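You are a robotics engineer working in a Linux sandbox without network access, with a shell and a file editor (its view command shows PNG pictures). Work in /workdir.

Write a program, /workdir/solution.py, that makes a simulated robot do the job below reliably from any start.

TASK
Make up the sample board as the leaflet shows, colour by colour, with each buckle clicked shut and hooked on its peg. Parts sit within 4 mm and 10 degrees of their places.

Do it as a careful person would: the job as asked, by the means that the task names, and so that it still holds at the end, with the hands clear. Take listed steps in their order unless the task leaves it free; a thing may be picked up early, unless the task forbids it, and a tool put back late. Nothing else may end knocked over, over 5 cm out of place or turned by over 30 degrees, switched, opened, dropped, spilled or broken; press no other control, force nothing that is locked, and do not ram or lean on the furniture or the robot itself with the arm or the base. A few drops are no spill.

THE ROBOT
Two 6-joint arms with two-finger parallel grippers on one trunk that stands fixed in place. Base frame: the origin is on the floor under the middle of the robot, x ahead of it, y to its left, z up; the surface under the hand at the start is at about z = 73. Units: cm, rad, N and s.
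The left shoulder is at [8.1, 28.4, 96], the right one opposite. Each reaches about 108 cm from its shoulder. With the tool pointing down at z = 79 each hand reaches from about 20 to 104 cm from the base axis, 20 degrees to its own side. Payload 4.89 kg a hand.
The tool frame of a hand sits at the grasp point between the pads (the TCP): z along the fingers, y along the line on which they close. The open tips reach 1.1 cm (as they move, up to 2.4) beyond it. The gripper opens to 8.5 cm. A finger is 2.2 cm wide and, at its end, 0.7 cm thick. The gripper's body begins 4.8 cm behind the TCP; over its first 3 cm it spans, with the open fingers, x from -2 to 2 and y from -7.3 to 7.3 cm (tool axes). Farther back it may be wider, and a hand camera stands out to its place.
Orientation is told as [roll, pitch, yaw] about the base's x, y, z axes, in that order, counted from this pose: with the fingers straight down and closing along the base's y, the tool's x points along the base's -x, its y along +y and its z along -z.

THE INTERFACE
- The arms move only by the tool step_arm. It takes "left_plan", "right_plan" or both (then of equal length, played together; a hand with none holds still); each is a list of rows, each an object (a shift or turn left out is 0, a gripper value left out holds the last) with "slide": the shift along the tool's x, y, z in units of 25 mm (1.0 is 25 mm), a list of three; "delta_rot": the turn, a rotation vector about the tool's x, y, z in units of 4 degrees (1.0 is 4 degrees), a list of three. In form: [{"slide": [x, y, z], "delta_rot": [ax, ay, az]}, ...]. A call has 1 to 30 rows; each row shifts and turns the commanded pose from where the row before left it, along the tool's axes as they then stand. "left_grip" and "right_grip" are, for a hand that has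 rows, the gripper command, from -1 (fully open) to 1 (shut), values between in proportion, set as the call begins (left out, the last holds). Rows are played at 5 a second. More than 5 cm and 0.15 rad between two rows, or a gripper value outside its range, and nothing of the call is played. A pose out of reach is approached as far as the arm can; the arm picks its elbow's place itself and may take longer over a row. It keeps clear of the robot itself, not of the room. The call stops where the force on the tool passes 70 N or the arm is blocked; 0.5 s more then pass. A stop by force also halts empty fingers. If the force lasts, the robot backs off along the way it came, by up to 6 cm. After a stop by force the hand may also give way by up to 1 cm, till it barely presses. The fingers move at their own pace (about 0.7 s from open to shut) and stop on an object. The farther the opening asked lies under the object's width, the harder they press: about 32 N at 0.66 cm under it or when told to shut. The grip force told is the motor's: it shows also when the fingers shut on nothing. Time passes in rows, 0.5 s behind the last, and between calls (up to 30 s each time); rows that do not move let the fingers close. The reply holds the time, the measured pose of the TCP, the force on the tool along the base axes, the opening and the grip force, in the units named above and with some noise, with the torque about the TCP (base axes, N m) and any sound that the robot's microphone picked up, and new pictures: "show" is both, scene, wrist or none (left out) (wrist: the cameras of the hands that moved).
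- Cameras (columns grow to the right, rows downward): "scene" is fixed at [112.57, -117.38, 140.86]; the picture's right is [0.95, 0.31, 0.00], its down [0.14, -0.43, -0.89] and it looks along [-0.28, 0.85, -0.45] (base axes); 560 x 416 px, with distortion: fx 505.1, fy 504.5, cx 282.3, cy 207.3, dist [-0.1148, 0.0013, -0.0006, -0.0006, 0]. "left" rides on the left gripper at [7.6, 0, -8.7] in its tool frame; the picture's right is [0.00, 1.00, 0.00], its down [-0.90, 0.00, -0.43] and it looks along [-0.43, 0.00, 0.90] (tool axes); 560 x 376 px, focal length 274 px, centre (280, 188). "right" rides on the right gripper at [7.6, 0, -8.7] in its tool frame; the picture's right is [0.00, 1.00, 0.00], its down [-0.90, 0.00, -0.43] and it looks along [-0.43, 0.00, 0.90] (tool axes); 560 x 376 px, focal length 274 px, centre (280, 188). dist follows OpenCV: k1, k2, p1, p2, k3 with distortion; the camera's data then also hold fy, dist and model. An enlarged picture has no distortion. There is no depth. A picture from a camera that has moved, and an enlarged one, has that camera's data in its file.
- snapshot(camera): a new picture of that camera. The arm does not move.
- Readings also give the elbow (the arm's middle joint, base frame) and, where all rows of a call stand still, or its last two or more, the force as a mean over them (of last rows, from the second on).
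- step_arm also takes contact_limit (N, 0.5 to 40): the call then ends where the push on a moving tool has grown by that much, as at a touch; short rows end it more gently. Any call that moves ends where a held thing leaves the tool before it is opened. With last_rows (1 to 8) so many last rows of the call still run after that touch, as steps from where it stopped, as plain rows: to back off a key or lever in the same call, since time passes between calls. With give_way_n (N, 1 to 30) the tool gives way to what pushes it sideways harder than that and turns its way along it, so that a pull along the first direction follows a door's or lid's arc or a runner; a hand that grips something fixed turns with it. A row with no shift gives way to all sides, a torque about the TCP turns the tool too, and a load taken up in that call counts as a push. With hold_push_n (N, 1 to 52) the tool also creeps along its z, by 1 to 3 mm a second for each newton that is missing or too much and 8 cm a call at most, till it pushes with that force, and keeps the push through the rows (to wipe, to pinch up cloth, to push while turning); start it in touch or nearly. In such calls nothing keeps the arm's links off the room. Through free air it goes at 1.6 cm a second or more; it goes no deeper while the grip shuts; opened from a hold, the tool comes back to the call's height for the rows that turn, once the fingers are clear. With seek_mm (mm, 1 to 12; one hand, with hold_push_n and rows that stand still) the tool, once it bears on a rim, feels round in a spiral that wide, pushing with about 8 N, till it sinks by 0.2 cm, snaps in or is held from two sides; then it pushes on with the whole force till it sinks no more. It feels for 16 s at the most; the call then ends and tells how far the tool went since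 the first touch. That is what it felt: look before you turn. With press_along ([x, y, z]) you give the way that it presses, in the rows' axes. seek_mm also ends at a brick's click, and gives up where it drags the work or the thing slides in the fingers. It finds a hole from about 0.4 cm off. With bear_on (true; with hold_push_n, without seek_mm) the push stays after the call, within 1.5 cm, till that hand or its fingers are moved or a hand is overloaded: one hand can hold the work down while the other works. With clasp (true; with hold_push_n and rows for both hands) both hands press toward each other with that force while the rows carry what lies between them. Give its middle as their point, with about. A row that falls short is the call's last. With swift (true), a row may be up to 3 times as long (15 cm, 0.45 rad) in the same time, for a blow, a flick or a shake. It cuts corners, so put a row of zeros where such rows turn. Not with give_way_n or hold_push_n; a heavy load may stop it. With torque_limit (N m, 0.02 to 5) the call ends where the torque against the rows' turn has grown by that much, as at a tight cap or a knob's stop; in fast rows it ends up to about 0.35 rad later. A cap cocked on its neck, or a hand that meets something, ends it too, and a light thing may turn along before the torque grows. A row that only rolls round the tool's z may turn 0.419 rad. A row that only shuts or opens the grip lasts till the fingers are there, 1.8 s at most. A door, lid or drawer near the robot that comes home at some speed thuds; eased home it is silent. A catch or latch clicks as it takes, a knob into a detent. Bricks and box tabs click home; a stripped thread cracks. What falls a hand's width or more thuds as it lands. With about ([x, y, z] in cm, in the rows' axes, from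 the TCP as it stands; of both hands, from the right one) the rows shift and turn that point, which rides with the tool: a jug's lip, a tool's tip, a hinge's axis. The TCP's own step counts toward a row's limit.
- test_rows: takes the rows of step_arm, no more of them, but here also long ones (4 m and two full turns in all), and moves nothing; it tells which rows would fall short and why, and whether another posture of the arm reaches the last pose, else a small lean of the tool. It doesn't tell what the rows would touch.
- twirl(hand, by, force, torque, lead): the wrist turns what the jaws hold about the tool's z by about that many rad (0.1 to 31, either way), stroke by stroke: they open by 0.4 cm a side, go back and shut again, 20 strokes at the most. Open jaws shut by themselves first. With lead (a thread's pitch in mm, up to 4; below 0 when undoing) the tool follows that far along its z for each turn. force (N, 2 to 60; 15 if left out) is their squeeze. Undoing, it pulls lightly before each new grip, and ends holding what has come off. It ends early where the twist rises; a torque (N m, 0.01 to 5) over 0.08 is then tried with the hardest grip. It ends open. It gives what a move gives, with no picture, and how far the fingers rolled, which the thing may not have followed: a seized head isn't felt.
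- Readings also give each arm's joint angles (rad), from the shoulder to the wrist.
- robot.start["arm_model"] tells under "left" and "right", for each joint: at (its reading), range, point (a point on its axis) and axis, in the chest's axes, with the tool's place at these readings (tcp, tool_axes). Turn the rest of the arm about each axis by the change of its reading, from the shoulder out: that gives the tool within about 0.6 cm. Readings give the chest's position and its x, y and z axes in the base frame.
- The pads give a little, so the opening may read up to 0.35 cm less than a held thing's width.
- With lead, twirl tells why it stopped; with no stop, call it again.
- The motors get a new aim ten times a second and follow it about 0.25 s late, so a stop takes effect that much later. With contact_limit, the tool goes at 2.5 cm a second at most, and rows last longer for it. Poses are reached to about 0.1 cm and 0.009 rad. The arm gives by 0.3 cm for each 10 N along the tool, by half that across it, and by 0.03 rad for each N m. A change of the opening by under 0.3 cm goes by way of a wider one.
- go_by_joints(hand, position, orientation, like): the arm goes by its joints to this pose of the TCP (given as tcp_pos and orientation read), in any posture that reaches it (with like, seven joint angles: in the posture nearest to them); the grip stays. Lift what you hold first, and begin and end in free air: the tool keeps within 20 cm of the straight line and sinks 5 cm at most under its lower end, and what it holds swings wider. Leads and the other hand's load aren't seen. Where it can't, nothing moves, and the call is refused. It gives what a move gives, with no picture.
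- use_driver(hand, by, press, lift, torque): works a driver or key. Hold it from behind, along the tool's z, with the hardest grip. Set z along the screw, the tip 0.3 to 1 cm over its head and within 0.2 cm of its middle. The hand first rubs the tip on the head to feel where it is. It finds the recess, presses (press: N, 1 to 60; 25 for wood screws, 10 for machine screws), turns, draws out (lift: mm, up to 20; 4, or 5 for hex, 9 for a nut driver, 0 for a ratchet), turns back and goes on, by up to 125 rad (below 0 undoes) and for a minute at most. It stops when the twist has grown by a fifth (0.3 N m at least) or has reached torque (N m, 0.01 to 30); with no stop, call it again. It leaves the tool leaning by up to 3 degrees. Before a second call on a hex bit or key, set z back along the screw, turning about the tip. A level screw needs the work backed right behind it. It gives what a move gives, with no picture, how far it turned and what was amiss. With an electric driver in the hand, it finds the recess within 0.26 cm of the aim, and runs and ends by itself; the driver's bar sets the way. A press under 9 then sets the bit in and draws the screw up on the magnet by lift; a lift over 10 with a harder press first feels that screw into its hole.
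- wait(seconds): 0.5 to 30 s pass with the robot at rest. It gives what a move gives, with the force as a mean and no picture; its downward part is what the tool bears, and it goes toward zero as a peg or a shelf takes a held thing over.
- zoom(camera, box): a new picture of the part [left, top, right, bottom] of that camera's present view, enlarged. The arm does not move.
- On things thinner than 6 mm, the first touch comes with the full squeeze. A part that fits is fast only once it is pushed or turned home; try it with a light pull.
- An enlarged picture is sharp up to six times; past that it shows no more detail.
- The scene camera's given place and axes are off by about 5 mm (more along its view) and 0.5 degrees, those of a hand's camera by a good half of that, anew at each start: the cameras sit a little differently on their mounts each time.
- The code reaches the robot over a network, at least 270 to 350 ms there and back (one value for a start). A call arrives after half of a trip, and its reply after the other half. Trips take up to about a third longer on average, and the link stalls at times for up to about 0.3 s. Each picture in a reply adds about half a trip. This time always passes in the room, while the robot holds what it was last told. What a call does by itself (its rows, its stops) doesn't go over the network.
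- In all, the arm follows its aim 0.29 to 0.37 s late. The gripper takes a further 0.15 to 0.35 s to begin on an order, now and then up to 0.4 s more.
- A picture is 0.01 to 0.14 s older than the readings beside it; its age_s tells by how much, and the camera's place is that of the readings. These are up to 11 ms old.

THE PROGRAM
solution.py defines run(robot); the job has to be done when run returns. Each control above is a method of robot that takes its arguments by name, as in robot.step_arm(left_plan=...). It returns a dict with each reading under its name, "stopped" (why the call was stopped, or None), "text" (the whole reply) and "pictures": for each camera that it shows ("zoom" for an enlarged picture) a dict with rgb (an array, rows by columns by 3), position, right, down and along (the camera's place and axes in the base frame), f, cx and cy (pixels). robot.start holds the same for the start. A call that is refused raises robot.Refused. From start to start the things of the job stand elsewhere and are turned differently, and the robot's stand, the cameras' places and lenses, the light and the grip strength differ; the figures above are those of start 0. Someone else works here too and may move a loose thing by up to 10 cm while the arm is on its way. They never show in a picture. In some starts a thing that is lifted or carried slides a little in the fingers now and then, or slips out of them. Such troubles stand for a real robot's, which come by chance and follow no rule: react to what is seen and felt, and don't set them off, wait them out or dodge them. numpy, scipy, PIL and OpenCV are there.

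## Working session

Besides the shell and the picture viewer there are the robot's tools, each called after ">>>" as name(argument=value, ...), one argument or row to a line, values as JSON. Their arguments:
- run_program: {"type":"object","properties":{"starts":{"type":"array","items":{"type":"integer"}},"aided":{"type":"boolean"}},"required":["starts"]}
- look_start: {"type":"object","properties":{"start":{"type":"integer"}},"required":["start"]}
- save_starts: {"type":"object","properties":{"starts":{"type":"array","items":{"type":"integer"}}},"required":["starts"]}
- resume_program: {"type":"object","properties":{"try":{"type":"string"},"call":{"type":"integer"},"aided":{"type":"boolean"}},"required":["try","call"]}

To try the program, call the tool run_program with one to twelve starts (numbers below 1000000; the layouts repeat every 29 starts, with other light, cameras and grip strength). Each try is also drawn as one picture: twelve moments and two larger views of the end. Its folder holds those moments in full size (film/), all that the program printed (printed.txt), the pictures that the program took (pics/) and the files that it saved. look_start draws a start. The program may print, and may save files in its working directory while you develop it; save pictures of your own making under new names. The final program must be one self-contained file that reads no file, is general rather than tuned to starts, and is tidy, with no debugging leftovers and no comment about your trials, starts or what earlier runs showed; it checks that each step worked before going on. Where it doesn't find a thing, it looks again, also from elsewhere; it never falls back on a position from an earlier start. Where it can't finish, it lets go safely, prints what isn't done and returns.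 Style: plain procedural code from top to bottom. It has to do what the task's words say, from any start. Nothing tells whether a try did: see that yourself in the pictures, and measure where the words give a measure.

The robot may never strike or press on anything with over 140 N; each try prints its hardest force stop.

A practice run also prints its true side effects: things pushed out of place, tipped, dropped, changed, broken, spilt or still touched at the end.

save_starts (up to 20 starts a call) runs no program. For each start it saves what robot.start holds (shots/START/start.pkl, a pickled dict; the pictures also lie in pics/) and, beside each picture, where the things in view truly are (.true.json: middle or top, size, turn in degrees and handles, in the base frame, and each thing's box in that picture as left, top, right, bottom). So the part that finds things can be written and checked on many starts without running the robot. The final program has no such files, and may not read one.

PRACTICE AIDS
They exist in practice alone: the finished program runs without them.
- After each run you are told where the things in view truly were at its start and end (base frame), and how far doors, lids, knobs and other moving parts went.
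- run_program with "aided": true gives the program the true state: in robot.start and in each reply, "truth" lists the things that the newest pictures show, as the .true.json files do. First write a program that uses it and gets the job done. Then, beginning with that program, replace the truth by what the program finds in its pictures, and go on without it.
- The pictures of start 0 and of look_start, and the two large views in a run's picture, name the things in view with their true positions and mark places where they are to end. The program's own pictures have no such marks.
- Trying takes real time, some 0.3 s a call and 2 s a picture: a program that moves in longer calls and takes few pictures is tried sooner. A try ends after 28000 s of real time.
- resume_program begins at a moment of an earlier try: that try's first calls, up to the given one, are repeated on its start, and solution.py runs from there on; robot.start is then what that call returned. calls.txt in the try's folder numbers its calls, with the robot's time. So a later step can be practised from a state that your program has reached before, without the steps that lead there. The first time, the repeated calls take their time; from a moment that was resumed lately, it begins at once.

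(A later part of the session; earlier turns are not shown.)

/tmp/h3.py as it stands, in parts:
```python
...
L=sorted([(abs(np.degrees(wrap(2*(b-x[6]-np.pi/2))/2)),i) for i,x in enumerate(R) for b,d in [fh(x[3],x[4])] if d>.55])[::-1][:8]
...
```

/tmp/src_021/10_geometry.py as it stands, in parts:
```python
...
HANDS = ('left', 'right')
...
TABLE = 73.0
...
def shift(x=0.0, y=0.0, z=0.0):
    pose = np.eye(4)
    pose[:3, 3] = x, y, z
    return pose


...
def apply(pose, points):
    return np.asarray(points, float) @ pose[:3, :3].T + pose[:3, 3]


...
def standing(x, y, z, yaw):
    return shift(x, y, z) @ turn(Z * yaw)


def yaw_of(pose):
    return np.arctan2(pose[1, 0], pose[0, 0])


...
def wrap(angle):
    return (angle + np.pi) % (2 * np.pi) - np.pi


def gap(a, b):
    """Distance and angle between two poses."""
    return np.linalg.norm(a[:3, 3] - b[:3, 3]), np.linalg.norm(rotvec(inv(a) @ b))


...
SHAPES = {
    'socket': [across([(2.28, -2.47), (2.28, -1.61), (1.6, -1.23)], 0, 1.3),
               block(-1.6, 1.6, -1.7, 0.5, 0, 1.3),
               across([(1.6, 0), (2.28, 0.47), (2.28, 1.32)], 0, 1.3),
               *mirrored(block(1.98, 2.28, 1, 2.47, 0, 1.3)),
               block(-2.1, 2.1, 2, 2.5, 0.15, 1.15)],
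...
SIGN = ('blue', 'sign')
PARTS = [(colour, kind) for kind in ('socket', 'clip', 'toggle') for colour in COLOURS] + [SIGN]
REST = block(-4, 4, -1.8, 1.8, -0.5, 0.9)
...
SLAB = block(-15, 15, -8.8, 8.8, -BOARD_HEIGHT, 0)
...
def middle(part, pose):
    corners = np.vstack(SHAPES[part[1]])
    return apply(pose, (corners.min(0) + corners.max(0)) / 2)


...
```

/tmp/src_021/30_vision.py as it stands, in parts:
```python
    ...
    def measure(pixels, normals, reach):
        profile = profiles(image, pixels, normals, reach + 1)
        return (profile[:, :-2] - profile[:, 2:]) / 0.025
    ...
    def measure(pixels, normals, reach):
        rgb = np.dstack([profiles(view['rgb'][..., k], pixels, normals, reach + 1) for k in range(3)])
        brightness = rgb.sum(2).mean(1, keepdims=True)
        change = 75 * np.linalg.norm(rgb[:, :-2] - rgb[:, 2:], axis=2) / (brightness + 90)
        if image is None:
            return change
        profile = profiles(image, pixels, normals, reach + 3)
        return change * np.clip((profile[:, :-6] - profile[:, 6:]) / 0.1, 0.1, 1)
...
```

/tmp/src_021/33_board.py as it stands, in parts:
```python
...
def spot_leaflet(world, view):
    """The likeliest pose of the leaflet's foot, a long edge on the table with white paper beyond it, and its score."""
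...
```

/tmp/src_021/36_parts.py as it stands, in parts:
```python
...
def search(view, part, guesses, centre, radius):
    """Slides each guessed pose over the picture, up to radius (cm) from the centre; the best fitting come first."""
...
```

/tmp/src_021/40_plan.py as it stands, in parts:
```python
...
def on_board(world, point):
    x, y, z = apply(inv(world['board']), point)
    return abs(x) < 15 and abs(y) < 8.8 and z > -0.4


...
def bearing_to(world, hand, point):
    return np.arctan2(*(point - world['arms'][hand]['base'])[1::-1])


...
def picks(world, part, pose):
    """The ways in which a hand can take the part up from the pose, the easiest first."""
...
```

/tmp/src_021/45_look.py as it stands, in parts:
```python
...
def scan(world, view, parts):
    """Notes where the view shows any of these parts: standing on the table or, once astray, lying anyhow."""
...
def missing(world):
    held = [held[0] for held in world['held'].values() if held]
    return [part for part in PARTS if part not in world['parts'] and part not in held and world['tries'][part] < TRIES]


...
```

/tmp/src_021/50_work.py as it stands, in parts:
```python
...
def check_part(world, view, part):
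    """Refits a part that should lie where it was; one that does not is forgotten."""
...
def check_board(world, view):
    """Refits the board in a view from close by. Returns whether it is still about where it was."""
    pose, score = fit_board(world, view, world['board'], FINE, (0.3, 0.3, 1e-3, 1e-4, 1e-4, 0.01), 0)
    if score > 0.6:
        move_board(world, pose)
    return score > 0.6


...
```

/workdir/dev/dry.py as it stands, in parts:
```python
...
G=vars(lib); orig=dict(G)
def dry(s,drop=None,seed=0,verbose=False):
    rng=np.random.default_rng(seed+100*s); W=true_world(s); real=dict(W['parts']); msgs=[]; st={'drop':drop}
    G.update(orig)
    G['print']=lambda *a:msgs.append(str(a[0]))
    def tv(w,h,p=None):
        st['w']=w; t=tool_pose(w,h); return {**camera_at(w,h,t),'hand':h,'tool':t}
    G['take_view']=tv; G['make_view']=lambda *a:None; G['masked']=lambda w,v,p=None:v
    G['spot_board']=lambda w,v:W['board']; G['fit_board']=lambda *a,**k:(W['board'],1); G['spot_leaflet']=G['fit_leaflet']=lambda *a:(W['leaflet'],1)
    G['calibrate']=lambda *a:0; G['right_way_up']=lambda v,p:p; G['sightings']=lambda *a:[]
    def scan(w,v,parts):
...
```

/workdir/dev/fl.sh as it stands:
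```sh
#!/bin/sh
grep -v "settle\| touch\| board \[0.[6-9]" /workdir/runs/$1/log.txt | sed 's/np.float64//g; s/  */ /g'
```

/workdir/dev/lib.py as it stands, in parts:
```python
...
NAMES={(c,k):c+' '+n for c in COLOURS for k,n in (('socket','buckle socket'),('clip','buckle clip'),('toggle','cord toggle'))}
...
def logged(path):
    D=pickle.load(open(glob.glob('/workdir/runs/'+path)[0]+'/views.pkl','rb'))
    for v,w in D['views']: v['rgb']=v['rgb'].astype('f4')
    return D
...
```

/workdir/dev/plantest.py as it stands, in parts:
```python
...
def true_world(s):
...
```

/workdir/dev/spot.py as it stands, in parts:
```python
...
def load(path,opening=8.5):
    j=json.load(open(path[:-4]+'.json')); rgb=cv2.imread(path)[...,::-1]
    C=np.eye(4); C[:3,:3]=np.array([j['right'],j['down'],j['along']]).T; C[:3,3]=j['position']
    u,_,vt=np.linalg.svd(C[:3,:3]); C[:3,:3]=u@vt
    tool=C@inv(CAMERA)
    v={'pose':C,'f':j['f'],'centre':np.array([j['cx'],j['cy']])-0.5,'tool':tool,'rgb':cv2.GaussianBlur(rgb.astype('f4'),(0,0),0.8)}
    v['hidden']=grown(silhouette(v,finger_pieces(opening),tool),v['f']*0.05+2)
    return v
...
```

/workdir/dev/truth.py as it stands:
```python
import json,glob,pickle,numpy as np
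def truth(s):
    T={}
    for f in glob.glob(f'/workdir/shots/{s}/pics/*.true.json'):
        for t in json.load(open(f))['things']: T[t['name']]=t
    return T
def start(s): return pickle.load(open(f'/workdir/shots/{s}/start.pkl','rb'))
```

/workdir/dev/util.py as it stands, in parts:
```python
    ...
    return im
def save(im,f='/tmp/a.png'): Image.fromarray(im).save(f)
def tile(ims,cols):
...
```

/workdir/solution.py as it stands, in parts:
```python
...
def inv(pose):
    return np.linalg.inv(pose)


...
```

```bash
cd /workdir && ls -la runs/021_start18/ && dev/fl.sh 021_start18 | cut -c1-200 | sed -n 1,200p | grep -n -i -B2 -A6 "TROUBLE" | head -80; ls runs/*/views.pkl | wc -l; du -sh runs; df -h /workdir | tail -1; free -g
```

```text
total 64876
drwxr-xr-x  4 agent agent     4096 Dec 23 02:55 .
drwxr-xr-x 94 agent agent     4096 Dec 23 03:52 ..
-rw-r--r--  1 agent agent    10497 Jan  1  1970 calls.txt
drwxr-xr-x  2 agent agent     4096 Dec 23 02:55 film
-rw-r--r--  1 agent agent  1400512 Jan  1  1970 film.png
-rw-r--r--  1 agent agent    12585 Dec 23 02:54 log.txt
drwxr-xr-x  2 agent agent     4096 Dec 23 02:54 pics
-rw-r--r--  1 agent agent      104 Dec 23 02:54 printed.txt
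-rw-r--r--  1 agent agent    95260 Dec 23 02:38 solution.py
-rw-r--r--  1 agent agent 64883426 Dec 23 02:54 views.pkl
56- 524.1 c241 v38 ! heard: snap [array([-0.8, -1.2, 0. ])]
57- 527.8 c242 v38 fingers 7.72 13.0 [-1.6 -1.6 0.8]
58: 534.5 c247 v39 TROUBLE check_part the black clip is not where it should be
59- 539.7 c250 v40 scan ['black clip err [-0.04 0.09 -0.04] yaw 0 tilt 90/0']
60- 555.1 c256 v42 confirm black clip [0.83, 0.83, 'A0.84'] err [-0. 0.05 -0.04] yaw -0 tilt 90/0
61- 555.1 c256 v42 PLAN ('red clip', 'right', 'cost 0.7 lean 0', False) 0.2s
62- 564.8 c261 v43 part red clip [0.82] moved [-0.06 0.04] err [-0.01 0.05 0.05] yaw -0 tilt 90/0
63- 580.7 c269 v44 grip err [-0.03 0.01 0.01] yaw 0 tilt 90/0
64- 592.6 c274 v44 ! heard: snap [array([-2.5, -3.1, 1.6])]
--
114-1000.9 c466 v68 lower 1.27
115-1002.5 c467 v68 fit_in False [-0.74 -0.06 1.56]
116:1005.0 c468 v68 TROUBLE seat_part the blue sign does not go into its place
117-1030.0 c480 v70 confirm blue sign [0.64, 0.69, 'A0.87'] err [-0.05 -0.01 -0.11] yaw -0 tilt 0/1
118-1030.0 c480 v70 PLAN ('blue sign', 'left', 'cost 0.2 lean 15', False) 0.0s
119-1040.7 c485 v71 part blue sign [0.73] moved [0.01 0. ] err [-0.03 -0.01 -0.11] yaw -0 tilt 0/1
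120-1059.0 c494 v72 grip err [-0.05 0.02 -0.09] yaw -1 tilt 0/0
121-1070.8 c499 v72 fit_in True [-0. 0.03 -0.12]
122-1098.7 c510 v74 confirm blue sign [0.76, 0.88, 'A0.67'] err [-0.07 0.06 0.15] yaw 0 tilt 0/2
54
5.0G	runs
/dev/vda        252G  7.7G   74G  10% /
               total        used        free      shared  buff/cache   available
Mem:               3           0           3           0           0           3
Swap:              0           0           0
```

```bash
cd /workdir && cat > dev/replay.py <<'EOF'
import sys,re,os,copy; sys.path.insert(0,'/workdir/dev')
import lib; from lib import *
mode=sys.argv[1]
def find_edges2(measure, pixels, normals, reach):
    steps, strength = np.arange(-reach, reach + 1), np.nan_to_num(measure(pixels, normals, reach + 1))
    peaks = strength[:, 1:-1] >= np.maximum(strength[:, :-2], strength[:, 2:])
    best = np.argmax(strength[:, 1:-1] * peaks * np.exp(-0.5 * (steps / reach) ** 2), axis=1)
    before, peak, after = (strength[np.arange(len(best)), best + k] for k in range(3))
    fine = np.clip((before - after) / np.minimum(before - 2 * peak + after, -1e-9) / 2, -1, 1)
    return steps[best] + fine, peak >= np.maximum(1, np.maximum(before, after))
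if mode=='peaks': lib.find_edges=find_edges2
out=[]; rng=np.random.default_rng(0)
S=[]; fp=lib.fit_part
def g(*a,**k):
    r=fp(*a,**k); S.append(r); return r
lib.fit_part=g
def err(v,p,P):
    t=v['truth'].get(NAMES[p])
    return None if not t else (middle(p,P)-t['centre'],(np.degrees(yaw_of(P))-t['yaw']+90)%180-90)
for d in sorted(glob.glob('/workdir/runs/02[01]_start*')):
    run=d.split('/')[-1]; D=logged(run); V=D['views']; L=open(d+'/log.txt').read().split('\n')
    first=min(int(re.search(r' v(\d+) ',l)[1]) for l in L if 'PLAN' in l)
    for l in L:
        m=re.search(r' v(\d+) +(?:part|TROUBLE check_part the) (\w+) (\w+)',l)
        if m:
            i=int(m[1]); p=(m[2],m[3]); v,w0=V[i]
            for fake in (0,1):
                w=copy.deepcopy(w0); v=dict(v); board=on_board(w,w['parts'][p][:3,3])
                if board and not w['held'][v['hand']] and v['f']<300: lib.check_board(w,v)
                if fake:
                    a=rng.uniform(0,7); r=rng.uniform(2,5); w['parts'][p]=shift(r*np.cos(a),r*np.sin(a))@w['parts'][p]
                S.clear()
                try: lib.check_part(w,v,p); ok=True
                except Trouble: ok=False
                P,s=max(S,key=lambda e:e[1])
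                out.append(('check',run,i,p,fake,board,ok,s,err(v,p,P)))
        m=re.search(r' v(\d+) scan',l)
        if m:
            i=int(m[1]); v,w=V[i]; w=copy.deepcopy(w); b=set(w['parts']); sought=missing(w)
            lib.scan(w,v,sought)
            for p in set(w['parts'])-b: out.append(('scan',run,i,p,err(v,p,w['parts'][p])))
        m=re.search(r' v(\d+) leaflet',l)
        if m:
            i=int(m[1]); v,w=V[i]; P,s=lib.spot_leaflet(w,v); out.append(('leaflet',run,i,P,s,V[-1][1]['leaflet']))
pickle.dump(out,open('/tmp/replay_%s.pkl'%mode,'wb'))
EOF
time (OMP_NUM_THREADS=1 python3 dev/replay.py old & OMP_NUM_THREADS=1 python3 dev/replay.py peaks; wait)
```

```text
real	6m54.985s
user	13m42.297s
sys	0m1.860s
```

```bash
cd /workdir && cat > /tmp/t.py <<'EOF'
import pickle,numpy as np
np.set_printoptions(precision=2,suppress=True,linewidth=220)
for m in ('old','peaks'):
    D=pickle.load(open('/tmp/replay_%s.pkl'%m,'rb')); print('=====',m,len(D))
    for kind in ('socket','clip','toggle','sign'):
      for black in (0,1):
        for board in (0,1):
            t=[e for e in D if e[0]=='check' and e[3][1]==kind and (e[3][0]=='black')==black and e[5]==board]
            if not t: continue
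            tr=[e for e in t if not e[4]]; fa=[e for e in t if e[4]]
            er=np.array([np.linalg.norm(e[8][0][:2]) for e in tr if e[6] and e[8]]); ya=np.array([abs(e[8][1]) for e in tr if e[6] and e[8]])
            print(kind,'black' if black else 'col','board' if board else 'table',len(tr),'fail',sum(not e[6] for e in tr),'low',np.sort([e[7] for e in tr])[:5],'med %.2f'%np.median([e[7] for e in tr]),'err %.3f %.3f yaw %.1f'%(er.mean(),er.max(),ya.max() if kind!='toggle' else 0),'| false ok',sum(e[6] for e in fa),np.sort([e[7] for e in fa if e[8] and np.linalg.norm(e[8][0][:2])>.6])[-3:])
    sc=[e for e in D if e[0]=='scan']
    bad=[(e[1],e[2],e[3],e[4] and e[4][0].round(1)) for e in sc if not e[4] or np.linalg.norm(e[4][0][:2])>1.3]
    print('scan',len(sc),'bad',len(bad),bad)
    lf=[(round(e[4],2),round(float(np.linalg.norm((e[3]-e[5])[:2,3])),1)) for e in D if e[0]=='leaflet' and e[3] is not None]
    print('leaflet',[(float(a),b) for a,b in sorted(lf)])
EOF
python3 /tmp/t.py
```

```text
===== old 1510
socket col table 87 fail 0 low [0.82 0.83 0.84 0.86 0.86] med 0.92 err 0.070 0.218 yaw 0.6 | false ok 0 [0.37 0.38 0.43]
socket col board 70 fail 0 low [0.53 0.64 0.66 0.67 0.69] med 0.82 err 0.067 0.299 yaw 1.8 | false ok 0 [0.32 0.36 0.37]
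socket black table 25 fail 0 low [0.78 0.86 0.86 0.86 0.89] med 0.93 err 0.070 0.137 yaw 0.7 | false ok 0 [0.24 0.33 0.45]
socket black board 24 fail 0 low [0.61 0.63 0.64 0.66 0.69] med 0.78 err 0.083 0.216 yaw 0.5 | false ok 0 [0.17 0.23 0.27]
clip col table 74 fail 0 low [0.75 0.76 0.77 0.78 0.78] med 0.85 err 0.061 0.159 yaw 0.7 | false ok 0 [0.33 0.35 0.37]
clip col board 93 fail 0 low [0.63 0.65 0.65 0.65 0.66] med 0.79 err 0.056 0.149 yaw 1.1 | false ok 0 [0.29 0.3  0.34]
clip black table 25 fail 0 low [0.76 0.78 0.78 0.8  0.8 ] med 0.85 err 0.059 0.108 yaw 0.6 | false ok 0 [0.27 0.28 0.41]
clip black board 45 fail 4 low [0.   0.   0.41 0.47 0.59] med 0.82 err 0.067 0.186 yaw 3.9 | false ok 0 [0.31 0.34 0.36]
toggle col table 76 fail 2 low [0.   0.   0.88 0.89 0.9 ] med 0.96 err 0.057 0.153 yaw 0.0 | false ok 0 [0.23 0.3  0.34]
toggle black table 27 fail 0 low [0.84 0.9  0.91 0.91 0.94] med 0.96 err 0.060 0.126 yaw 0.0 | false ok 0 [0.28 0.34 0.36]
toggle black board 1 fail 0 low [0.92] med 0.92 err 0.032 0.032 yaw 0.0 | false ok 0 [0.]
sign col table 32 fail 0 low [0.65 0.65 0.66 0.69 0.69] med 0.75 err 0.060 0.135 yaw 0.5 | false ok 3 [0.45 0.55 0.59]
scan 328 bad 3 [('020_start11', 62, ('blue', 'sign'), array([-1.4, -1.8,  2.8])), ('020_start8', 15, ('black', 'toggle'), array([-21.8,  21. ,  -0. ])), ('021_start19', 9, ('black', 'toggle'), array([ 35.8, -53. ,  -0. ]))]
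leaflet [(0.8, 0.0), (0.8, 0.1), (0.8, 0.3), (0.8, 0.3), (0.8, 0.6), (0.81, 0.2), (0.9, 0.3), (0.94, 0.3), (0.95, 0.3), (0.95, 0.6), (0.97, 0.2), (0.97, 0.6), (0.98, 0.6), (1.0, 0.3), (1.0, 0.4), (1.0, 0.4), (1.0, 0.5), (1.0, 0.5), (1.0, 0.5), (1.0, 0.5), (1.0, 0.6), (1.0, 0.7), (1.0, 0.7), (1.0, 0.7)]
===== peaks 1532
socket col table 87 fail 0 low [0.93 0.94 0.95 0.96 0.97] med 1.00 err 0.069 0.217 yaw 0.6 | false ok 0 [0.44 0.46 0.47]
socket col board 70 fail 0 low [0.75 0.8  0.84 0.85 0.88] med 0.99 err 0.067 0.269 yaw 1.4 | false ok 1 [0.39 0.39 0.54]
socket black table 25 fail 0 low [0.92 0.97 0.98 0.98 0.98] med 0.99 err 0.070 0.137 yaw 0.6 | false ok 1 [0.33 0.46 0.5 ]
socket black board 24 fail 0 low [0.81 0.9  0.92 0.92 0.94] med 0.98 err 0.079 0.206 yaw 0.5 | false ok 0 [0.29 0.34 0.35]
clip col table 74 fail 0 low [0.89 0.9  0.9  0.91 0.93] med 0.98 err 0.061 0.161 yaw 0.7 | false ok 0 [0.42 0.43 0.49]
clip col board 93 fail 0 low [0.86 0.87 0.87 0.91 0.91] med 0.99 err 0.056 0.153 yaw 1.0 | false ok 0 [0.4  0.41 0.42]
clip black table 25 fail 0 low [0.94 0.94 0.94 0.95 0.95] med 0.96 err 0.059 0.110 yaw 0.6 | false ok 0 [0.41 0.44 0.47]
clip black board 45 fail 2 low [0.   0.   0.68 0.7  0.72] med 0.96 err 0.077 0.315 yaw 7.0 | false ok 0 [0.48 0.49 0.5 ]
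toggle col table 76 fail 2 low [0.   0.   0.99 1.   1.  ] med 1.00 err 0.057 0.152 yaw 0.0 | false ok 0 [0.36 0.38 0.38]
toggle black table 27 fail 0 low [0.97 0.97 0.98 0.98 0.98] med 1.00 err 0.060 0.126 yaw 0.0 | false ok 0 [0.34 0.38 0.45]
toggle black board 1 fail 0 low [1.] med 1.00 err 0.032 0.032 yaw 0.0 | false ok 0 [0.]
sign col table 32 fail 0 low [0.9  0.91 0.95 0.95 0.95] med 0.98 err 0.060 0.136 yaw 0.6 | false ok 3 [0.69 0.78 0.84]
scan 350 bad 18 [('020_start12', 10, ('black', 'toggle'), array([ 14. , -16.6,   0. ])), ('020_start14', 10, ('black', 'toggle'), array([61.4, 12.6, -0. ])), ('020_start17', 10, ('black', 'socket'), array([ 68.8, -71.9,   0. ])), ('020_start17', 11, ('black', 'toggle'), array([ 45.4, -59.2,  -0. ])), ('020_start19', 9, ('black', 'toggle'), array([ 35.8, -53. ,   0. ])), ('020_start27', 12, ('black', 'toggle'), array([ 18., -32.,  -0.])), ('020_start8', 9, ('black', 'toggle'), array([  1.3, -33.7,  -0. ])), ('020_start8', 12, ('black', 'socket'), array([  1.1, -25. ,   0.1])), ('020_start8', 12, ('black', 'toggle'), array([-22.7, -23.1,   0. ])), ('020_start8', 13, ('black', 'toggle'), array([-24.1, -16.6,   0. ])), ('020_start8', 15, ('black', 'toggle'), array([-21.8,  21. ,  -0. ])), ('020_start9', 13, ('black', 'toggle'), array([ 72.1, -21.8,   0. ])), ('021_start12', 9, ('black', 'toggle'), array([31.1, 17.9, -0. ])), ('021_start14', 10, ('black', 'toggle'), array([61.5, 12.6, -0. ])), ('021_start19', 9, ('black', 'toggle'), array([ 35.8, -53. ,  -0. ])), ('021_start23', 9, ('black', 'toggle'), array([43.3, 22.4, -0. ])), ('021_start26', 9, ('yellow', 'toggle'), array([ 29.4, -15.9,   0. ])), ('021_start26', 9, ('black', 'toggle'), array([ 73.2, -21.2,  -0. ]))]
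leaflet [(0.8, 0.1), (0.81, 0.1), (0.84, 0.2), (0.88, 0.3), (0.89, 0.5), (0.9, 0.6), (0.93, 0.3), (0.93, 0.4), (0.94, 0.3), (0.94, 0.3), (0.94, 0.3), (0.97, 0.2), (0.97, 0.5), (0.99, 0.8), (1.0, 0.3), (1.0, 0.4), (1.0, 0.4), (1.0, 0.5), (1.0, 0.5), (1.0, 0.6), (1.0, 0.6), (1.0, 0.7), (1.0, 0.7), (1.0, 0.7)]
```

```bash
cd /workdir && cp solution.py dev/solution_023.py && cp -r src /tmp/src_023 && cat dev/plantest.py dev/fake.py && cat > /tmp/t.py <<'EOF'
import sys; sys.path.insert(0,'/workdir/dev')
from lib import *
from plantest import true_world
np.set_printoptions(precision=1,suppress=True,linewidth=250)
for s in range(29):
    W=true_world(s); T=truth(s); L=W['leaflet']
    print(s,'leaflet',L[:2,3],round(np.degrees(yaw_of(L)),1),'board',(inv(L)@W['board'])[:2,3],round(np.degrees(yaw_of(inv(L)@W['board']))),'roll',[ (k,np.round(t['centre'][:2],1).tolist(),t['yaw']) for k,t in T.items() if k=='green webbing roll'], len(W['parts']))
EOF
OMP_NUM_THREADS=1 python3 /tmp/t.py
```

```text
import sys; sys.path.insert(0,'/workdir/dev')
from lib import *
import os
LEAF=pickle.load(open('/workdir/dev/leaf.pkl','rb')) if os.path.exists('/workdir/dev/leaf.pkl') else {}
def true_world(s):
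    T=truth(s); d=start(s); b=T['sample board']
    w={'arms':{h:read_arm(d['arm_model'][h],np.array(d['chest position'])) for h in HANDS},'held':{h:None for h in HANDS},'seated':set(),'unsure':set(),'shut':set(),'active':'right'}
    w['board']=standing(*b['centre'][:2],TABLE+BOARD_HEIGHT,np.radians(b['yaw']))
    w['parts']={p:true_pose(T,p) for p in NAMES}; w['rest']=w['parts'][SIGN]
    ty=0 if b['centre'][1]>30 else -np.pi/2 if s==19 else -np.pi/4
    F=standing(*b['centre'][:2],73,ty)
    back=max([15]+[apply(inv(F),p[:3,3])[1]+4 for p in w['parts'].values() if abs(apply(inv(F),p[:3,3])[0])<22])
    w['leaflet']=LEAF.get(s,F@shift(0,back))
    w['hands']=[h for h in HANDS if np.linalg.norm((w['board'][:3,3]-w['arms'][h]['base'])[:2])<105]
    w['ground']=[p[:2,3] for p in w['parts'].values()]
    return w
def tag(p): return p['part'][0][0].replace('b','k')+p['hand'][0].upper()+'%d'%round(np.degrees(np.arccos(-p['way']['tool'][2,2])))+('/%.1f'%p['cost'] if p['cost']>1.5 else '')
if __name__=='__main__':
  for s in ([int(a) for a in sys.argv[1:]] or range(29)):
    w=true_world(s); out=[]; t=time.time()
    for kind in ('socket','clip','toggle','sign'):
        for n in range(10):
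            todo=[p for p in NAMES if p[1]==kind and p not in w['seated']]
            if not todo: break
            p=choose(w,todo)
            if not p: out.append('FAIL%s'%todo); break
            w['active']=p['hand']
            if p.get("spot") is None: out.append(tag(p)+(" PASS %s"%p["meeting"][:3,3] if "meeting" in p else "")); w['parts'][p['part']]=w['board']@seat(p['part']); w['seated'].add(p['part'])
            else: out.append('[%s%s w%.0f]'%(tag(p),p['part'][1][0] if p['part'][1]!=kind else '',p['way']['width']*10)); w['parts'][p['part']]=p['spot']
        out.append('|')
    print('%2d'%s,*out,'%.0fs'%(time.time()-t),flush=True)
import sys; sys.path.insert(0,'/workdir/dev')
from lib import *
import lib
class Fake:
    class Refused(Exception): pass
    def __init__(s,n):
        s.start=dict(start(n)); s.state={k:v for k,v in s.start.items() if not isinstance(v,dict)}
        s.start['truth']=list(truth(n).values()); s.calls=0; s.rows=0
        s.state['stopped']=None; s.state['text']=''
    def pose(s,h):
        return shift(*s.state[h+'_tcp_pos'])@turn(Rotation.from_euler('xyz',s.state[h+'_orientation']).as_rotvec())@DOWN
    def step_arm(s,**k):
        s.calls+=1
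        for h in HANDS:
            if h+'_plan' in k:
                T=s.pose(h); assert 1<=len(k[h+'_plan'])<=30
                for r in k[h+'_plan']:
                    s.rows+=1
                    d=np.array(r.get('slide',(0,0,0)))*2.5; a=np.array(r.get('delta_rot',(0,0,0)))*np.radians(4)
                    assert np.linalg.norm(d)<=5 and np.linalg.norm(a)<=.15,(d,a)
                    T=T@shift(*d)@turn(a)
                s.state[h+'_tcp_pos']=T[:3,3].tolist(); s.state[h+'_orientation']=Rotation.from_matrix((T@DOWN)[:3,:3]).as_euler('xyz').tolist()
                if h+'_grip' in k: s.state[h+'_gripper_width']=4.27*(1-k[h+'_grip'])
        return dict(s.state)
    def pic(s,h):
        C=s.pose(h)@CAMERA
        return dict(rgb=np.zeros((376,560,3),'u1'),right=C[:3,0],down=C[:3,1],along=C[:3,2],position=C[:3,3],f=273.5,cx=280,cy=188)
    def snapshot(s,camera): return dict(s.state,pictures={camera:s.pic(camera)})
    def zoom(s,camera,box): return dict(s.state,pictures={'zoom':s.pic(camera)})
    def wait(s,seconds): return dict(s.state)
0 leaflet [97.4  2. ] -46.4 board [ -3.9 -11.9] -1 roll [('green webbing roll', [84.4, 38.4], 45.0)] 13
1 leaflet [91.7 -1.7] -45.5 board [ -0.8 -17.9] 12 roll [('green webbing roll', [77.3, 31.3], 45.0)] 13
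2 leaflet [89.8 -7.6] -44.8 board [ -5.4 -13.2] 9 roll [('green webbing roll', [77.3, 31.3], 45.0)] 13
3 leaflet [78.9 67.5] -0.8 board [ -4.1 -19. ] 8 roll [('green webbing roll', [42.5, 81.8], 90.0)] 13
4 leaflet [99.2 -2.6] -43.4 board [ -2.6 -20.3] 6 roll [('green webbing roll', [84.4, 31.3], 45.0)] 13
5 leaflet [92.7 -4.4] -45.6 board [  3.1 -17.8] 2 roll [('green webbing roll', [80.8, 27.8], 45.0)] 13
6 leaflet [74.7 62. ] 0.0 board [  0.  -16.5] -3 roll [('green webbing roll', [42.5, 76.8], 90.0)] 13
7 leaflet [88.4  0.8] -42.8 board [  4.5 -18.1] -3 roll [('green webbing roll', [77.3, 31.3], 45.0)] 13
8 leaflet [96.9  3.5] -47.6 board [  1.6 -18.1] -2 roll [('green webbing roll', [87.9, 34.8], 45.0)] 13
9 leaflet [97.9 -1.1] -45.0 board [ -0. -15.] 7 roll [('green webbing roll', [84.4, 31.3], 45.0)] 13
10 leaflet [102.8  -1.3] -44.1 board [ -6.4 -14.8] -175 roll [('green webbing roll', [87.9, 34.9], 45.0)] 13
11 leaflet [95.6  5.6] -45.0 board [  0. -15.] -1 roll [('green webbing roll', [84.4, 38.4], 45.0)] 13
12 leaflet [94.4 -4.3] -45.0 board [  0. -15.] 4 roll [('green webbing roll', [84.4, 31.3], 45.0)] 13
13 leaflet [73.2 72.4] 1.3 board [ -2.3 -20. ] 0 roll [('green webbing roll', [42.5, 86.8], 90.0)] 13
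14 leaflet [99.5 -0.9] -45.0 board [ -0. -15.] -2 roll [('green webbing roll', [84.4, 31.3], 45.0)] 13
15 leaflet [90.9  0. ] -45.0 board [  0. -15.] -15 roll [('green webbing roll', [80.8, 34.8], 45.0)] 13
16 leaflet [93.8 -5.1] -43.4 board [ -6.7 -13. ] -177 roll [('green webbing roll', [77.3, 31.3], 45.0)] 13
17 leaflet [97.9  5.2] -45.3 board [  5.4 -20.7] -84 roll [('green webbing roll', [84.4, 38.4], 45.0)] 13
18 leaflet [95.1  6.2] -45.0 board [  0. -15.] 2 roll [('green webbing roll', [84.4, 38.4], 45.0)] 13
19 leaflet [101.5 -12.7] -91.4 board [  0.1 -13.8] 5 roll [] 13
20 leaflet [97.8  4.2] -45.0 board [ -0. -15.] -9 roll [('green webbing roll', [84.4, 38.4], 45.0)] 13
21 leaflet [71.2 67.5] -0.1 board [  3.9 -14.1] 11 roll [('green webbing roll', [42.5, 81.8], 90.0)] 13
22 leaflet [95.2  2.6] -45.0 board [ -0. -16.] 1 roll [] 13
23 leaflet [99.3 -1.8] -45.0 board [ -0. -15.] -2 roll [('green webbing roll', [84.4, 31.3], 45.0)] 13
24 leaflet [94.2  5.7] -45.0 board [ -0.  -19.1] 3 roll [('green webbing roll', [80.8, 34.8], 45.0)] 13
25 leaflet [89.5  0.2] -45.0 board [  0.  -18.6] -4 roll [('green webbing roll', [77.3, 31.3], 45.0)] 13
26 leaflet [93.1  1.9] -45.0 board [ -0. -15.] 8 roll [('green webbing roll', [80.8, 34.9], 45.0)] 13
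27 leaflet [96.2 -0.2] -42.5 board [ -2.1 -15.7] 0 roll [('green webbing roll', [84.4, 38.4], 45.0)] 13
28 leaflet [94.6  0.1] -46.4 board [ -0.9 -20.2] -171 roll [('green webbing roll', [80.8, 34.8], 45.0)] 13
```

```bash
cd /workdir && cat > dev/synth.py <<'EOF'
import sys; sys.path.insert(0,'/workdir/dev')
from lib import *
import plantest
from plantest import true_world
def frame(s):
    T=truth(s)
    if 'green webbing roll' not in T: return None
    r=T['green webbing roll']; return standing(*r['centre'][:2],0,np.radians(r['yaw']-90))@shift(32.5,-15)
REAL={s:true_world(s) for s in range(29)}
FR={s:frame(s) for s in range(29)}
FR[19]=standing(101.5,-12.7,0,-np.pi/2); FR[22]=FR[9]@inv(REAL[9]['leaflet'])@REAL[22]['leaflet']
def outline_pts(V,P):
    V=apply(P,V); h=V[cv2.convexHull(V[:,:2].astype('f4'),returnPoints=False)[:,0],:2]
    return np.vstack([np.linspace(a,b,12) for a,b in zip(h,np.roll(h,-1,0))])
def shape(p): return SLAB if p=='board' else np.vstack(SHAPES[p[1]]+[REST]*(p==SIGN))
def sep(p,P,q,Q):
    a,b=outline_pts(shape(p),P),outline_pts(shape(q),Q)
    inside=lambda a,b:cv2.pointPolygonTest(cv2.convexHull(b.astype('f4')),tuple(a.mean(0).tolist()),False)>0
    return 0 if inside(a,b) or inside(b,a) else np.linalg.norm(a[:,None]-b,axis=2).min()
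def reach(W,P): return min(np.linalg.norm((P[:3,3]-W['arms'][h]['base'])[:2]) for h in HANDS)
def leafgap(L,p,P):
    q=apply(inv(L),np.c_[outline_pts(shape(p),P),np.zeros(len(outline_pts(shape(p),P)))])
    return np.hypot(np.maximum(abs(q[:,0])-21,0),np.maximum(-q[:,1],0)).min()
if __name__=='__main__':
    np.set_printoptions(precision=1,suppress=True,linewidth=250)
    ok=[s for s in range(29) if s not in (19,22)]
    for p in ['leaflet','board']+PARTS:
        Q=[inv(FR[s])@(REAL[s][p] if isinstance(p,str) else REAL[s]['parts'][p]) for s in ok]
        v=np.array([[*q[:2,3],np.degrees(yaw_of(q))] for q in Q])
        ex='' if p=='leaflet' else 'reach %s leaf %s'%(np.sort([reach(REAL[s],REAL[s]['board'] if p=='board' else REAL[s]['parts'][p]) for s in range(29)])[-3:],np.sort([leafgap(REAL[s]['leaflet'],p,REAL[s]['board'] if p=='board' else REAL[s]['parts'][p]) for s in LEAFS])[:2]) if (LEAFS:=list(plantest.LEAF)) else ''
        print(p,v.min(0),np.median(v,0),v.max(0),ex)
    S={}
    for s in range(29):
        O={'board':REAL[s]['board'],**REAL[s]['parts']}
        for p,q in itertools.combinations(O,2):
            if gap(O[p],O[q])[0]<30: S.setdefault(tuple(sorted(x if x=='board' else x[1] for x in (p,q))),[]).append(sep(p,O[p],q,O[q]))
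    for k,v in S.items(): print(k,np.sort(v)[:5])
    print([(s,(inv(FR[s]))[:2,3].round(1).tolist(),round(np.degrees(yaw_of(FR[s])))) for s in range(29)])
EOF
OMP_NUM_THREADS=1 python3 dev/synth.py
```

```text
leaflet [-4.  -4.  -2.6] [-0.   0.6  0. ] [4.9 3.9 2.5] 
board [  -3.6  -20.  -175. ] [ -0.3 -16.3  -1. ] [  5.8 -12.1  11. ] reach [88.7 88.9 88.9] leaf [2.2 2.5]
('red', 'socket') [ 28.7 -31.3 -20. ] [ 31.8 -17.2   7. ] [34.7 -8.1 40. ] reach [105.2 105.7 106. ] leaf [6.7 9.2]
('yellow', 'socket') [-28.2 -21.2 -40. ] [-24.4  -9.3  -5. ] [-19.1  -0.1  24. ] reach [75.8 78.9 94.4] leaf [3.6 5.1]
('green', 'socket') [ 18.9 -13.  -38. ] [22.5 -8.6  5. ] [27. -3. 28.] reach [104.6 105.3 105.9] leaf [2.1 3. ]
('black', 'socket') [-37.9 -27.  -27. ] [-35.  -18.2  12. ] [-21.8  -9.   41. ] reach [72.1 75.9 76.6] leaf [14.2 16.4]
('red', 'clip') [-25.5 -33.4 -38. ] [-22.6 -21.7 -11. ] [-12.3 -19.2  27. ] reach [71.7 71.8 75.4] leaf [14.4 15.4]
('yellow', 'clip') [ 11.7 -31.5 -22. ] [ 21.6 -20.    8. ] [ 23.1 -17.   39. ] reach [95.8 96.  98.5] leaf [11.5 13.7]
('green', 'clip') [-30.  -34.9 -30. ] [-24.8 -31.6  -1. ] [-16.8 -22.3  36. ] reach [68.  68.6 78.4] leaf [21.2 21.2]
('black', 'clip') [  9.5 -35.1 -43. ] [ 22.3 -31.3  -9. ] [ 27.5 -22.5  16. ] reach [92.5 93.5 94.9] leaf [17.5 21.8]
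('red', 'toggle') [ -27.3  -37.4 -179. ] [  0.9 -33.8 -10. ] [ 30.6  -4.7 152. ] reach [ 94.1  99.2 103.8] leaf [10.1 14.7]
('yellow', 'toggle') [ -23.1  -37.  -173. ] [  8.7 -30.6   3. ] [ 32.9  -2.3 179. ] reach [ 96.6  97.5 104.5] leaf [3.2 3.7]
('green', 'toggle') [ -39.5  -40.3 -170. ] [ -3.7 -31.4 -17. ] [ 15.9  -6.6 158. ] reach [77.7 81.1 86.3] leaf [ 6.8 18.5]
('black', 'toggle') [ -37.   -37.6 -178. ] [-13.6 -32.2  -7. ] [ 25.9  -1.5 176. ] reach [90.5 96.4 97.3] leaf [2.4 3.9]
('blue', 'sign') [-36.5  -8.9  26. ] [-32.9  -1.   54. ] [-24.6   3.6  98. ] reach [74.  74.5 91.2] leaf [2.8 4.7]
('board', 'clip') [2.1 2.6 2.8 2.8 2.9]
('board', 'toggle') [2.  2.5 2.6 2.7 2.8]
('board', 'socket') [2.1 2.2 2.2 2.3 2.4]
('socket', 'toggle') [2.5 3.  3.  3.1 3.2]
('clip', 'socket') [1.8 2.  2.4 2.5 2.8]
('socket', 'socket') [1.9 2.1 2.2 2.6 2.7]
('clip', 'toggle') [2.2 2.6 2.7 2.7 2.7]
('clip', 'clip') [2.1 2.8 3.3 3.4 3.8]
('toggle', 'toggle') [2.4 2.6 2.8 2.9 3.3]
('sign', 'socket') [2.  2.6 2.9 3.2 3.5]
('sign', 'toggle') [ 2.5  7.5  8.1 13.9 14. ]
('clip', 'sign') [ 9.4  9.9 10.5 12.2 12.4]
('board', 'sign') [ 9.4 11.9]
[(0, [-65.0, -71.8], -45), (1, [-65.0, -61.8], -45), (2, [-65.0, -61.8], -45), (3, [-75.0, -66.8], 0), (4, [-70.0, -66.8], -45), (5, [-70.0, -61.8], -45), (6, [-75.0, -61.8], 0), (7, [-65.0, -61.8], -45), (8, [-70.0, -71.8], -45), (9, [-70.0, -66.8], -45), (10, [-70.0, -71.8], -45), (11, [-65.0, -71.8], -45), (12, [-70.0, -66.8], -45), (13, [-75.0, -71.8], 0), (14, [-70.0, -66.8], -45), (15, [-65.0, -66.7], -45), (16, [-65.0, -61.8], -45), (17, [-65.0, -71.8], -45), (18, [-65.0, -71.8], -45), (19, [-12.7, -101.5], -90), (20, [-65.0, -71.8], -45), (21, [-75.0, -66.8], 0), (22, [-65.5, -67.5], -45), (23, [-70.0, -66.8], -45), (24, [-65.0, -66.7], -45),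 (25, [-65.0, -61.8], -45), (26, [-65.0, -66.8], -45), (27, [-65.0, -71.8], -45), (28, [-65.0, -66.7], -45)]
```

```bash
cd /workdir && sed -i 's/def dry(s,drop=None,seed=0,verbose=False):/def dry(s,drop=None,seed=0,verbose=False,W=None):/; s/W=true_world(s); real=/W=W or true_world(s); real=/' dev/dry.py && cat > dev/stress.py <<'EOF'
"""usage: stress.py seeds... : dry runs on recombined layouts"""
import sys; sys.path.insert(0,'/workdir/dev')
from synth import *
import dry, plantest, traceback
SRC=[s for s in range(29) if s not in (19,22)]
def make(seed):
    rng=np.random.default_rng(seed); s=int(rng.choice([k for k in range(29)]+[19,3,13])); F=FR[s]
    for outer in range(200):
        W=dict(REAL[s]); O={}
        L=F@standing(rng.uniform(-4,4),rng.uniform(-4,4)*(s!=19),TABLE,rng.uniform(-.045,.045)); W['leaflet']=L
        for p in ['board']+PARTS[::-1][:1]+PARTS[:12]:
            for k in range(60):
                t=int(rng.choice(SRC)); P=inv(FR[t])@(REAL[t]['board'] if p=='board' else REAL[t]['parts'][p])
                yaw=yaw_of(P)+rng.normal(0,.1)+(rng.choice([0,np.pi/2,-np.pi/2,np.pi],p=[.85,.05,.05,.05]) if p=='board' else 0)
                P=F@standing(*(P[:2,3]+rng.normal(0,1.2,2)),P[2,3],yaw)
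                if reach(W,P)>(89.5 if p=='board' else 95 if p==SIGN else 106) or leafgap(L,p,P)<2: continue
                if all(gap(P,Q)[0]>30 or sep(p,P,q,Q)>1.9 for q,Q in O.items()): O[p]=P; break
            else: break
        else:
            W['board']=O.pop('board'); W['parts']=O; W['rest']=O[SIGN]; return s,W
if __name__=='__main__':
    a=sys.argv[1:]; drop=a.pop(0) if not a[0].isdigit() else None
    for seed in map(int,a):
        s,W=make(seed)
        try: r=dry.dry(s,drop,seed,W=W)
        except Exception: r='CRASH '+traceback.format_exc()
        print(seed,'by%d'%round(np.degrees(yaw_of(inv(W['leaflet'])@W['board']))),r,flush=True)
EOF
(OMP_NUM_THREADS=1 timeout 560 python3 dev/stress.py $(seq 0 2 98) > /tmp/s0.txt & OMP_NUM_THREADS=1 timeout 560 python3 dev/stress.py $(seq 1 2 99) > /tmp/s1.txt; wait); cat /tmp/s0.txt /tmp/s1.txt | wc -l;  cat /tmp/s0.txt /tmp/s1.txt | grep -v "made up" | cut -c1-400; head -8 /tmp/s0.txt | cut -c1-200
```

```text
100
0 by6 27   9s The board is made up.
2 by11 26   9s The board is made up.
4 by-5 23  11s down red socket; The board is made up.
6 by11 14  10s down red socket; The board is made up.
8 by-20 23   9s down red socket; The board is made up.
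10 by2 24   8s down red socket; The board is made up.
12 by8 19  12s The board is made up.
14 by-1  4  14s down red socket; The board is made up.
```

```bash
cd /workdir && cat /tmp/s0.txt /tmp/s1.txt | sed 's/^[0-9]* by-\?[0-9]* *[0-9]* *[0-9]*s //; s/@\[[^]]*\]//' | sort | uniq -c | sort -rn | cut -c1-220; sed -i 's/rng.normal(0,1.2,2)/rng.normal(0,1.2 if seed<100 else 2,2)/; s/89.5 if p==.board. else 95 if p==SIGN else 106/90.5 if p=="board" else 96 if p==SIGN else 107/' dev/stress.py; (OMP_NUM_THREADS=1 timeout 1500 python3 dev/stress.py $(seq 100 2 338) > /tmp/s0.txt & OMP_NUM_THREADS=1 timeout 1500 python3 dev/stress.py $(seq 101 2 339) > /tmp/s1.txt; wait)
```

```text
     45 The board is made up.
     31 down red socket; The board is made up.
      5 down red socket; down green socket; The board is made up.
      5 down red socket; down black clip; The board is made up.
      4 down red socket; down green socket; down yellow clip; The board is made up.
      3 pass; The board is made up.
      3 down green socket; The board is made up.
      2 down red socket; down green socket; down black clip; The board is made up.
      1 down red socket; down yellow clip; The board is made up.
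      1 down green socket; down yellow clip; The board is made up.
Still running in the background as job /tmp/bash_jobs.1000/0a69c24fb14c (pid 8237).
```

```bash
cd /workdir && cat /tmp/s0.txt /tmp/s1.txt | wc -l; cat /tmp/s0.txt /tmp/s1.txt | sed 's/^[0-9]* by-\?[0-9]* *[0-9]* *[0-9]*s //; s/@\[[^]]*\]//' | sed 's/down [a-z]* [a-z]*; //g' | sort | uniq -c | sort -rn | cut -c1-300; cat /tmp/s0.txt /tmp/s1.txt | grep -v "made up" | cut -c1-300
```

```text
240
    230 The board is made up.
      4 no hand can take: red socket; no hand can take: red socket; Not done: red socket, red clip
      3 pass; The board is made up.
      2 no hand can take: green socket; no hand can take: green socket; Not done: green socket, green clip
      1 no hand can take: yellow toggle; no hand can take: yellow toggle; Not done: yellow toggle
128 by-2 22   7s no hand can take: red socket; no hand can take: red socket; Not done: red socket, red clip
178 by12 17  13s down red socket; down red toggle; no hand can take: green socket; no hand can take: green socket; Not done: green socket, green clip
210 by-100  8   8s no hand can take: red socket; no hand can take: red socket; Not done: red socket, red clip
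218 by-171 18  13s down red socket; down green socket; down yellow clip; no hand can take: yellow toggle; no hand can take: yellow toggle; Not done: yellow toggle
328 by7  8   9s down yellow clip; no hand can take: red socket; no hand can take: red socket; Not done: red socket, red clip
121 by-76  8   8s down yellow clip; no hand can take: green socket; no hand can take: green socket; Not done: green socket, green clip
313 by-98 10  15s down yellow clip; no hand can take: red socket; no hand can take: red socket; Not done: red socket, red clip
```

```bash
cd /workdir && cat > /tmp/t.py <<'EOF'
import sys; sys.path.insert(0,'/workdir/dev')
from stress import *
import lib
ims=[]
for seed,p in ((128,('red','socket')),(178,('green','socket')),(210,('red','socket')),(218,('yellow','toggle')),(328,('red','socket')),(121,('green','socket')),(313,('red','socket'))):
    s,W=make(seed); P=W['parts'][p]; W['hands']=list(HANDS)
    free={**W,'parts':{p:P}}; free.pop('leaflet')
    print(seed,p,'reach %.1f'%reach(W,P),'yaw rel bearing %.0f'%np.degrees(wrap(yaw_of(P)-bearing_to(W,'right',P[:3,3]))),'in leaflet',(inv(W['leaflet'])@P)[:2,3].round(1),'picks',len(picks(W,p,P)),'w/o leaflet',len(picks({k:v for k,v in W.items() if k!='leaflet'},p,P)),'alone',len(picks(free,p,P)), 'no parts',len(picks({**W,'parts':{p:P}},p,P)))
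    im=np.full((400,400,3),255,'u1'); c=P[:2,3]
    px=lambda q:np.round((np.c_[-(q[:,1]-c[1]),-(q[:,0]-c[0])])*8+200).astype(np.int32)
    for q,Q in {'board':W['board'],**W['parts']}.items(): cv2.polylines(im,[px(outline_pts(shape(q),Q))],True,{'red':(0,0,255),'yellow':(0,200,200),'green':(0,160,0),'blue':(255,0,0)}.get(q[0],(0,0,0)))
    cv2.polylines(im,[px(apply(W['leaflet'],[(-21,0,0),(21,0,0)]))],False,(255,0,255),2); cv2.putText(im,str(seed),(5,20),0,.7,(0,0,0)); ims.append(im)
ims.append(ims[0]*0)
cv2.imwrite('/tmp/a.png',np.vstack([np.hstack(ims[:4]),np.hstack(ims[4:])]))
for s in range(29):
    W=REAL[s]; print(s,[round(float(reach(W,W['parts'][c,'socket'])),1) for c in ('red','green')],end='; ')
EOF
OMP_NUM_THREADS=1 python3 /tmp/t.py
```

```text
128 ('red', 'socket') reach 106.3 yaw rel bearing -39 in leaflet [30.9 -5.9] picks 0 w/o leaflet 0 alone 0 no parts 0
178 ('green', 'socket') reach 106.8 yaw rel bearing -43 in leaflet [26.8 -2. ] picks 0 w/o leaflet 0 alone 0 no parts 0
210 ('red', 'socket') reach 106.5 yaw rel bearing -39 in leaflet [ 33.  -17.4] picks 0 w/o leaflet 0 alone 0 no parts 0
218 ('yellow', 'toggle') reach 106.4 yaw rel bearing -134 in leaflet [18.9 -6.4] picks 0 w/o leaflet 0 alone 0 no parts 0
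328 ('red', 'socket') reach 106.8 yaw rel bearing -39 in leaflet [ 33.8 -18.7] picks 0 w/o leaflet 0 alone 0 no parts 0
121 ('green', 'socket') reach 106.9 yaw rel bearing -45 in leaflet [ 26.  -11.9] picks 0 w/o leaflet 0 alone 0 no parts 0
313 ('red', 'socket') reach 102.7 yaw rel bearing -70 in leaflet [ 29.  -19.4] picks 94 w/o leaflet 94 alone 96 no parts 96
0 [100.3, 103.2]; 1 [99.9, 98.9]; 2 [94.2, 93.1]; 3 [101.4, 92.2]; 4 [102.5, 102.7]; 5 [95.3, 100.5]; 6 [99.3, 93.5]; 7 [87.5, 94.3]; 8 [103.2, 104.2]; 9 [103.7, 102.5]; 10 [105.2, 105.3]; 11 [106.0, 104.1]; 12 [105.7, 103.7]; 13 [100.9, 93.7]; 14 [99.9, 102.6]; 15 [97.4, 98.2]; 16 [92.3, 95.8]; 17 [103.7, 100.5]; 18 [99.3, 103.2]; 19 [80.6, 89.8]; 20 [101.5, 101.9]; 21 [99.5, 94.1]; 22 [101.6, 105.9]; 23 [99.2, 100.0]; 24 [102.2, 98.5]; 25 [95.3, 98.8]; 26 [96.0, 98.6]; 27 [90.8, 104.6]; 28 [103.0, 101.0]; 
```

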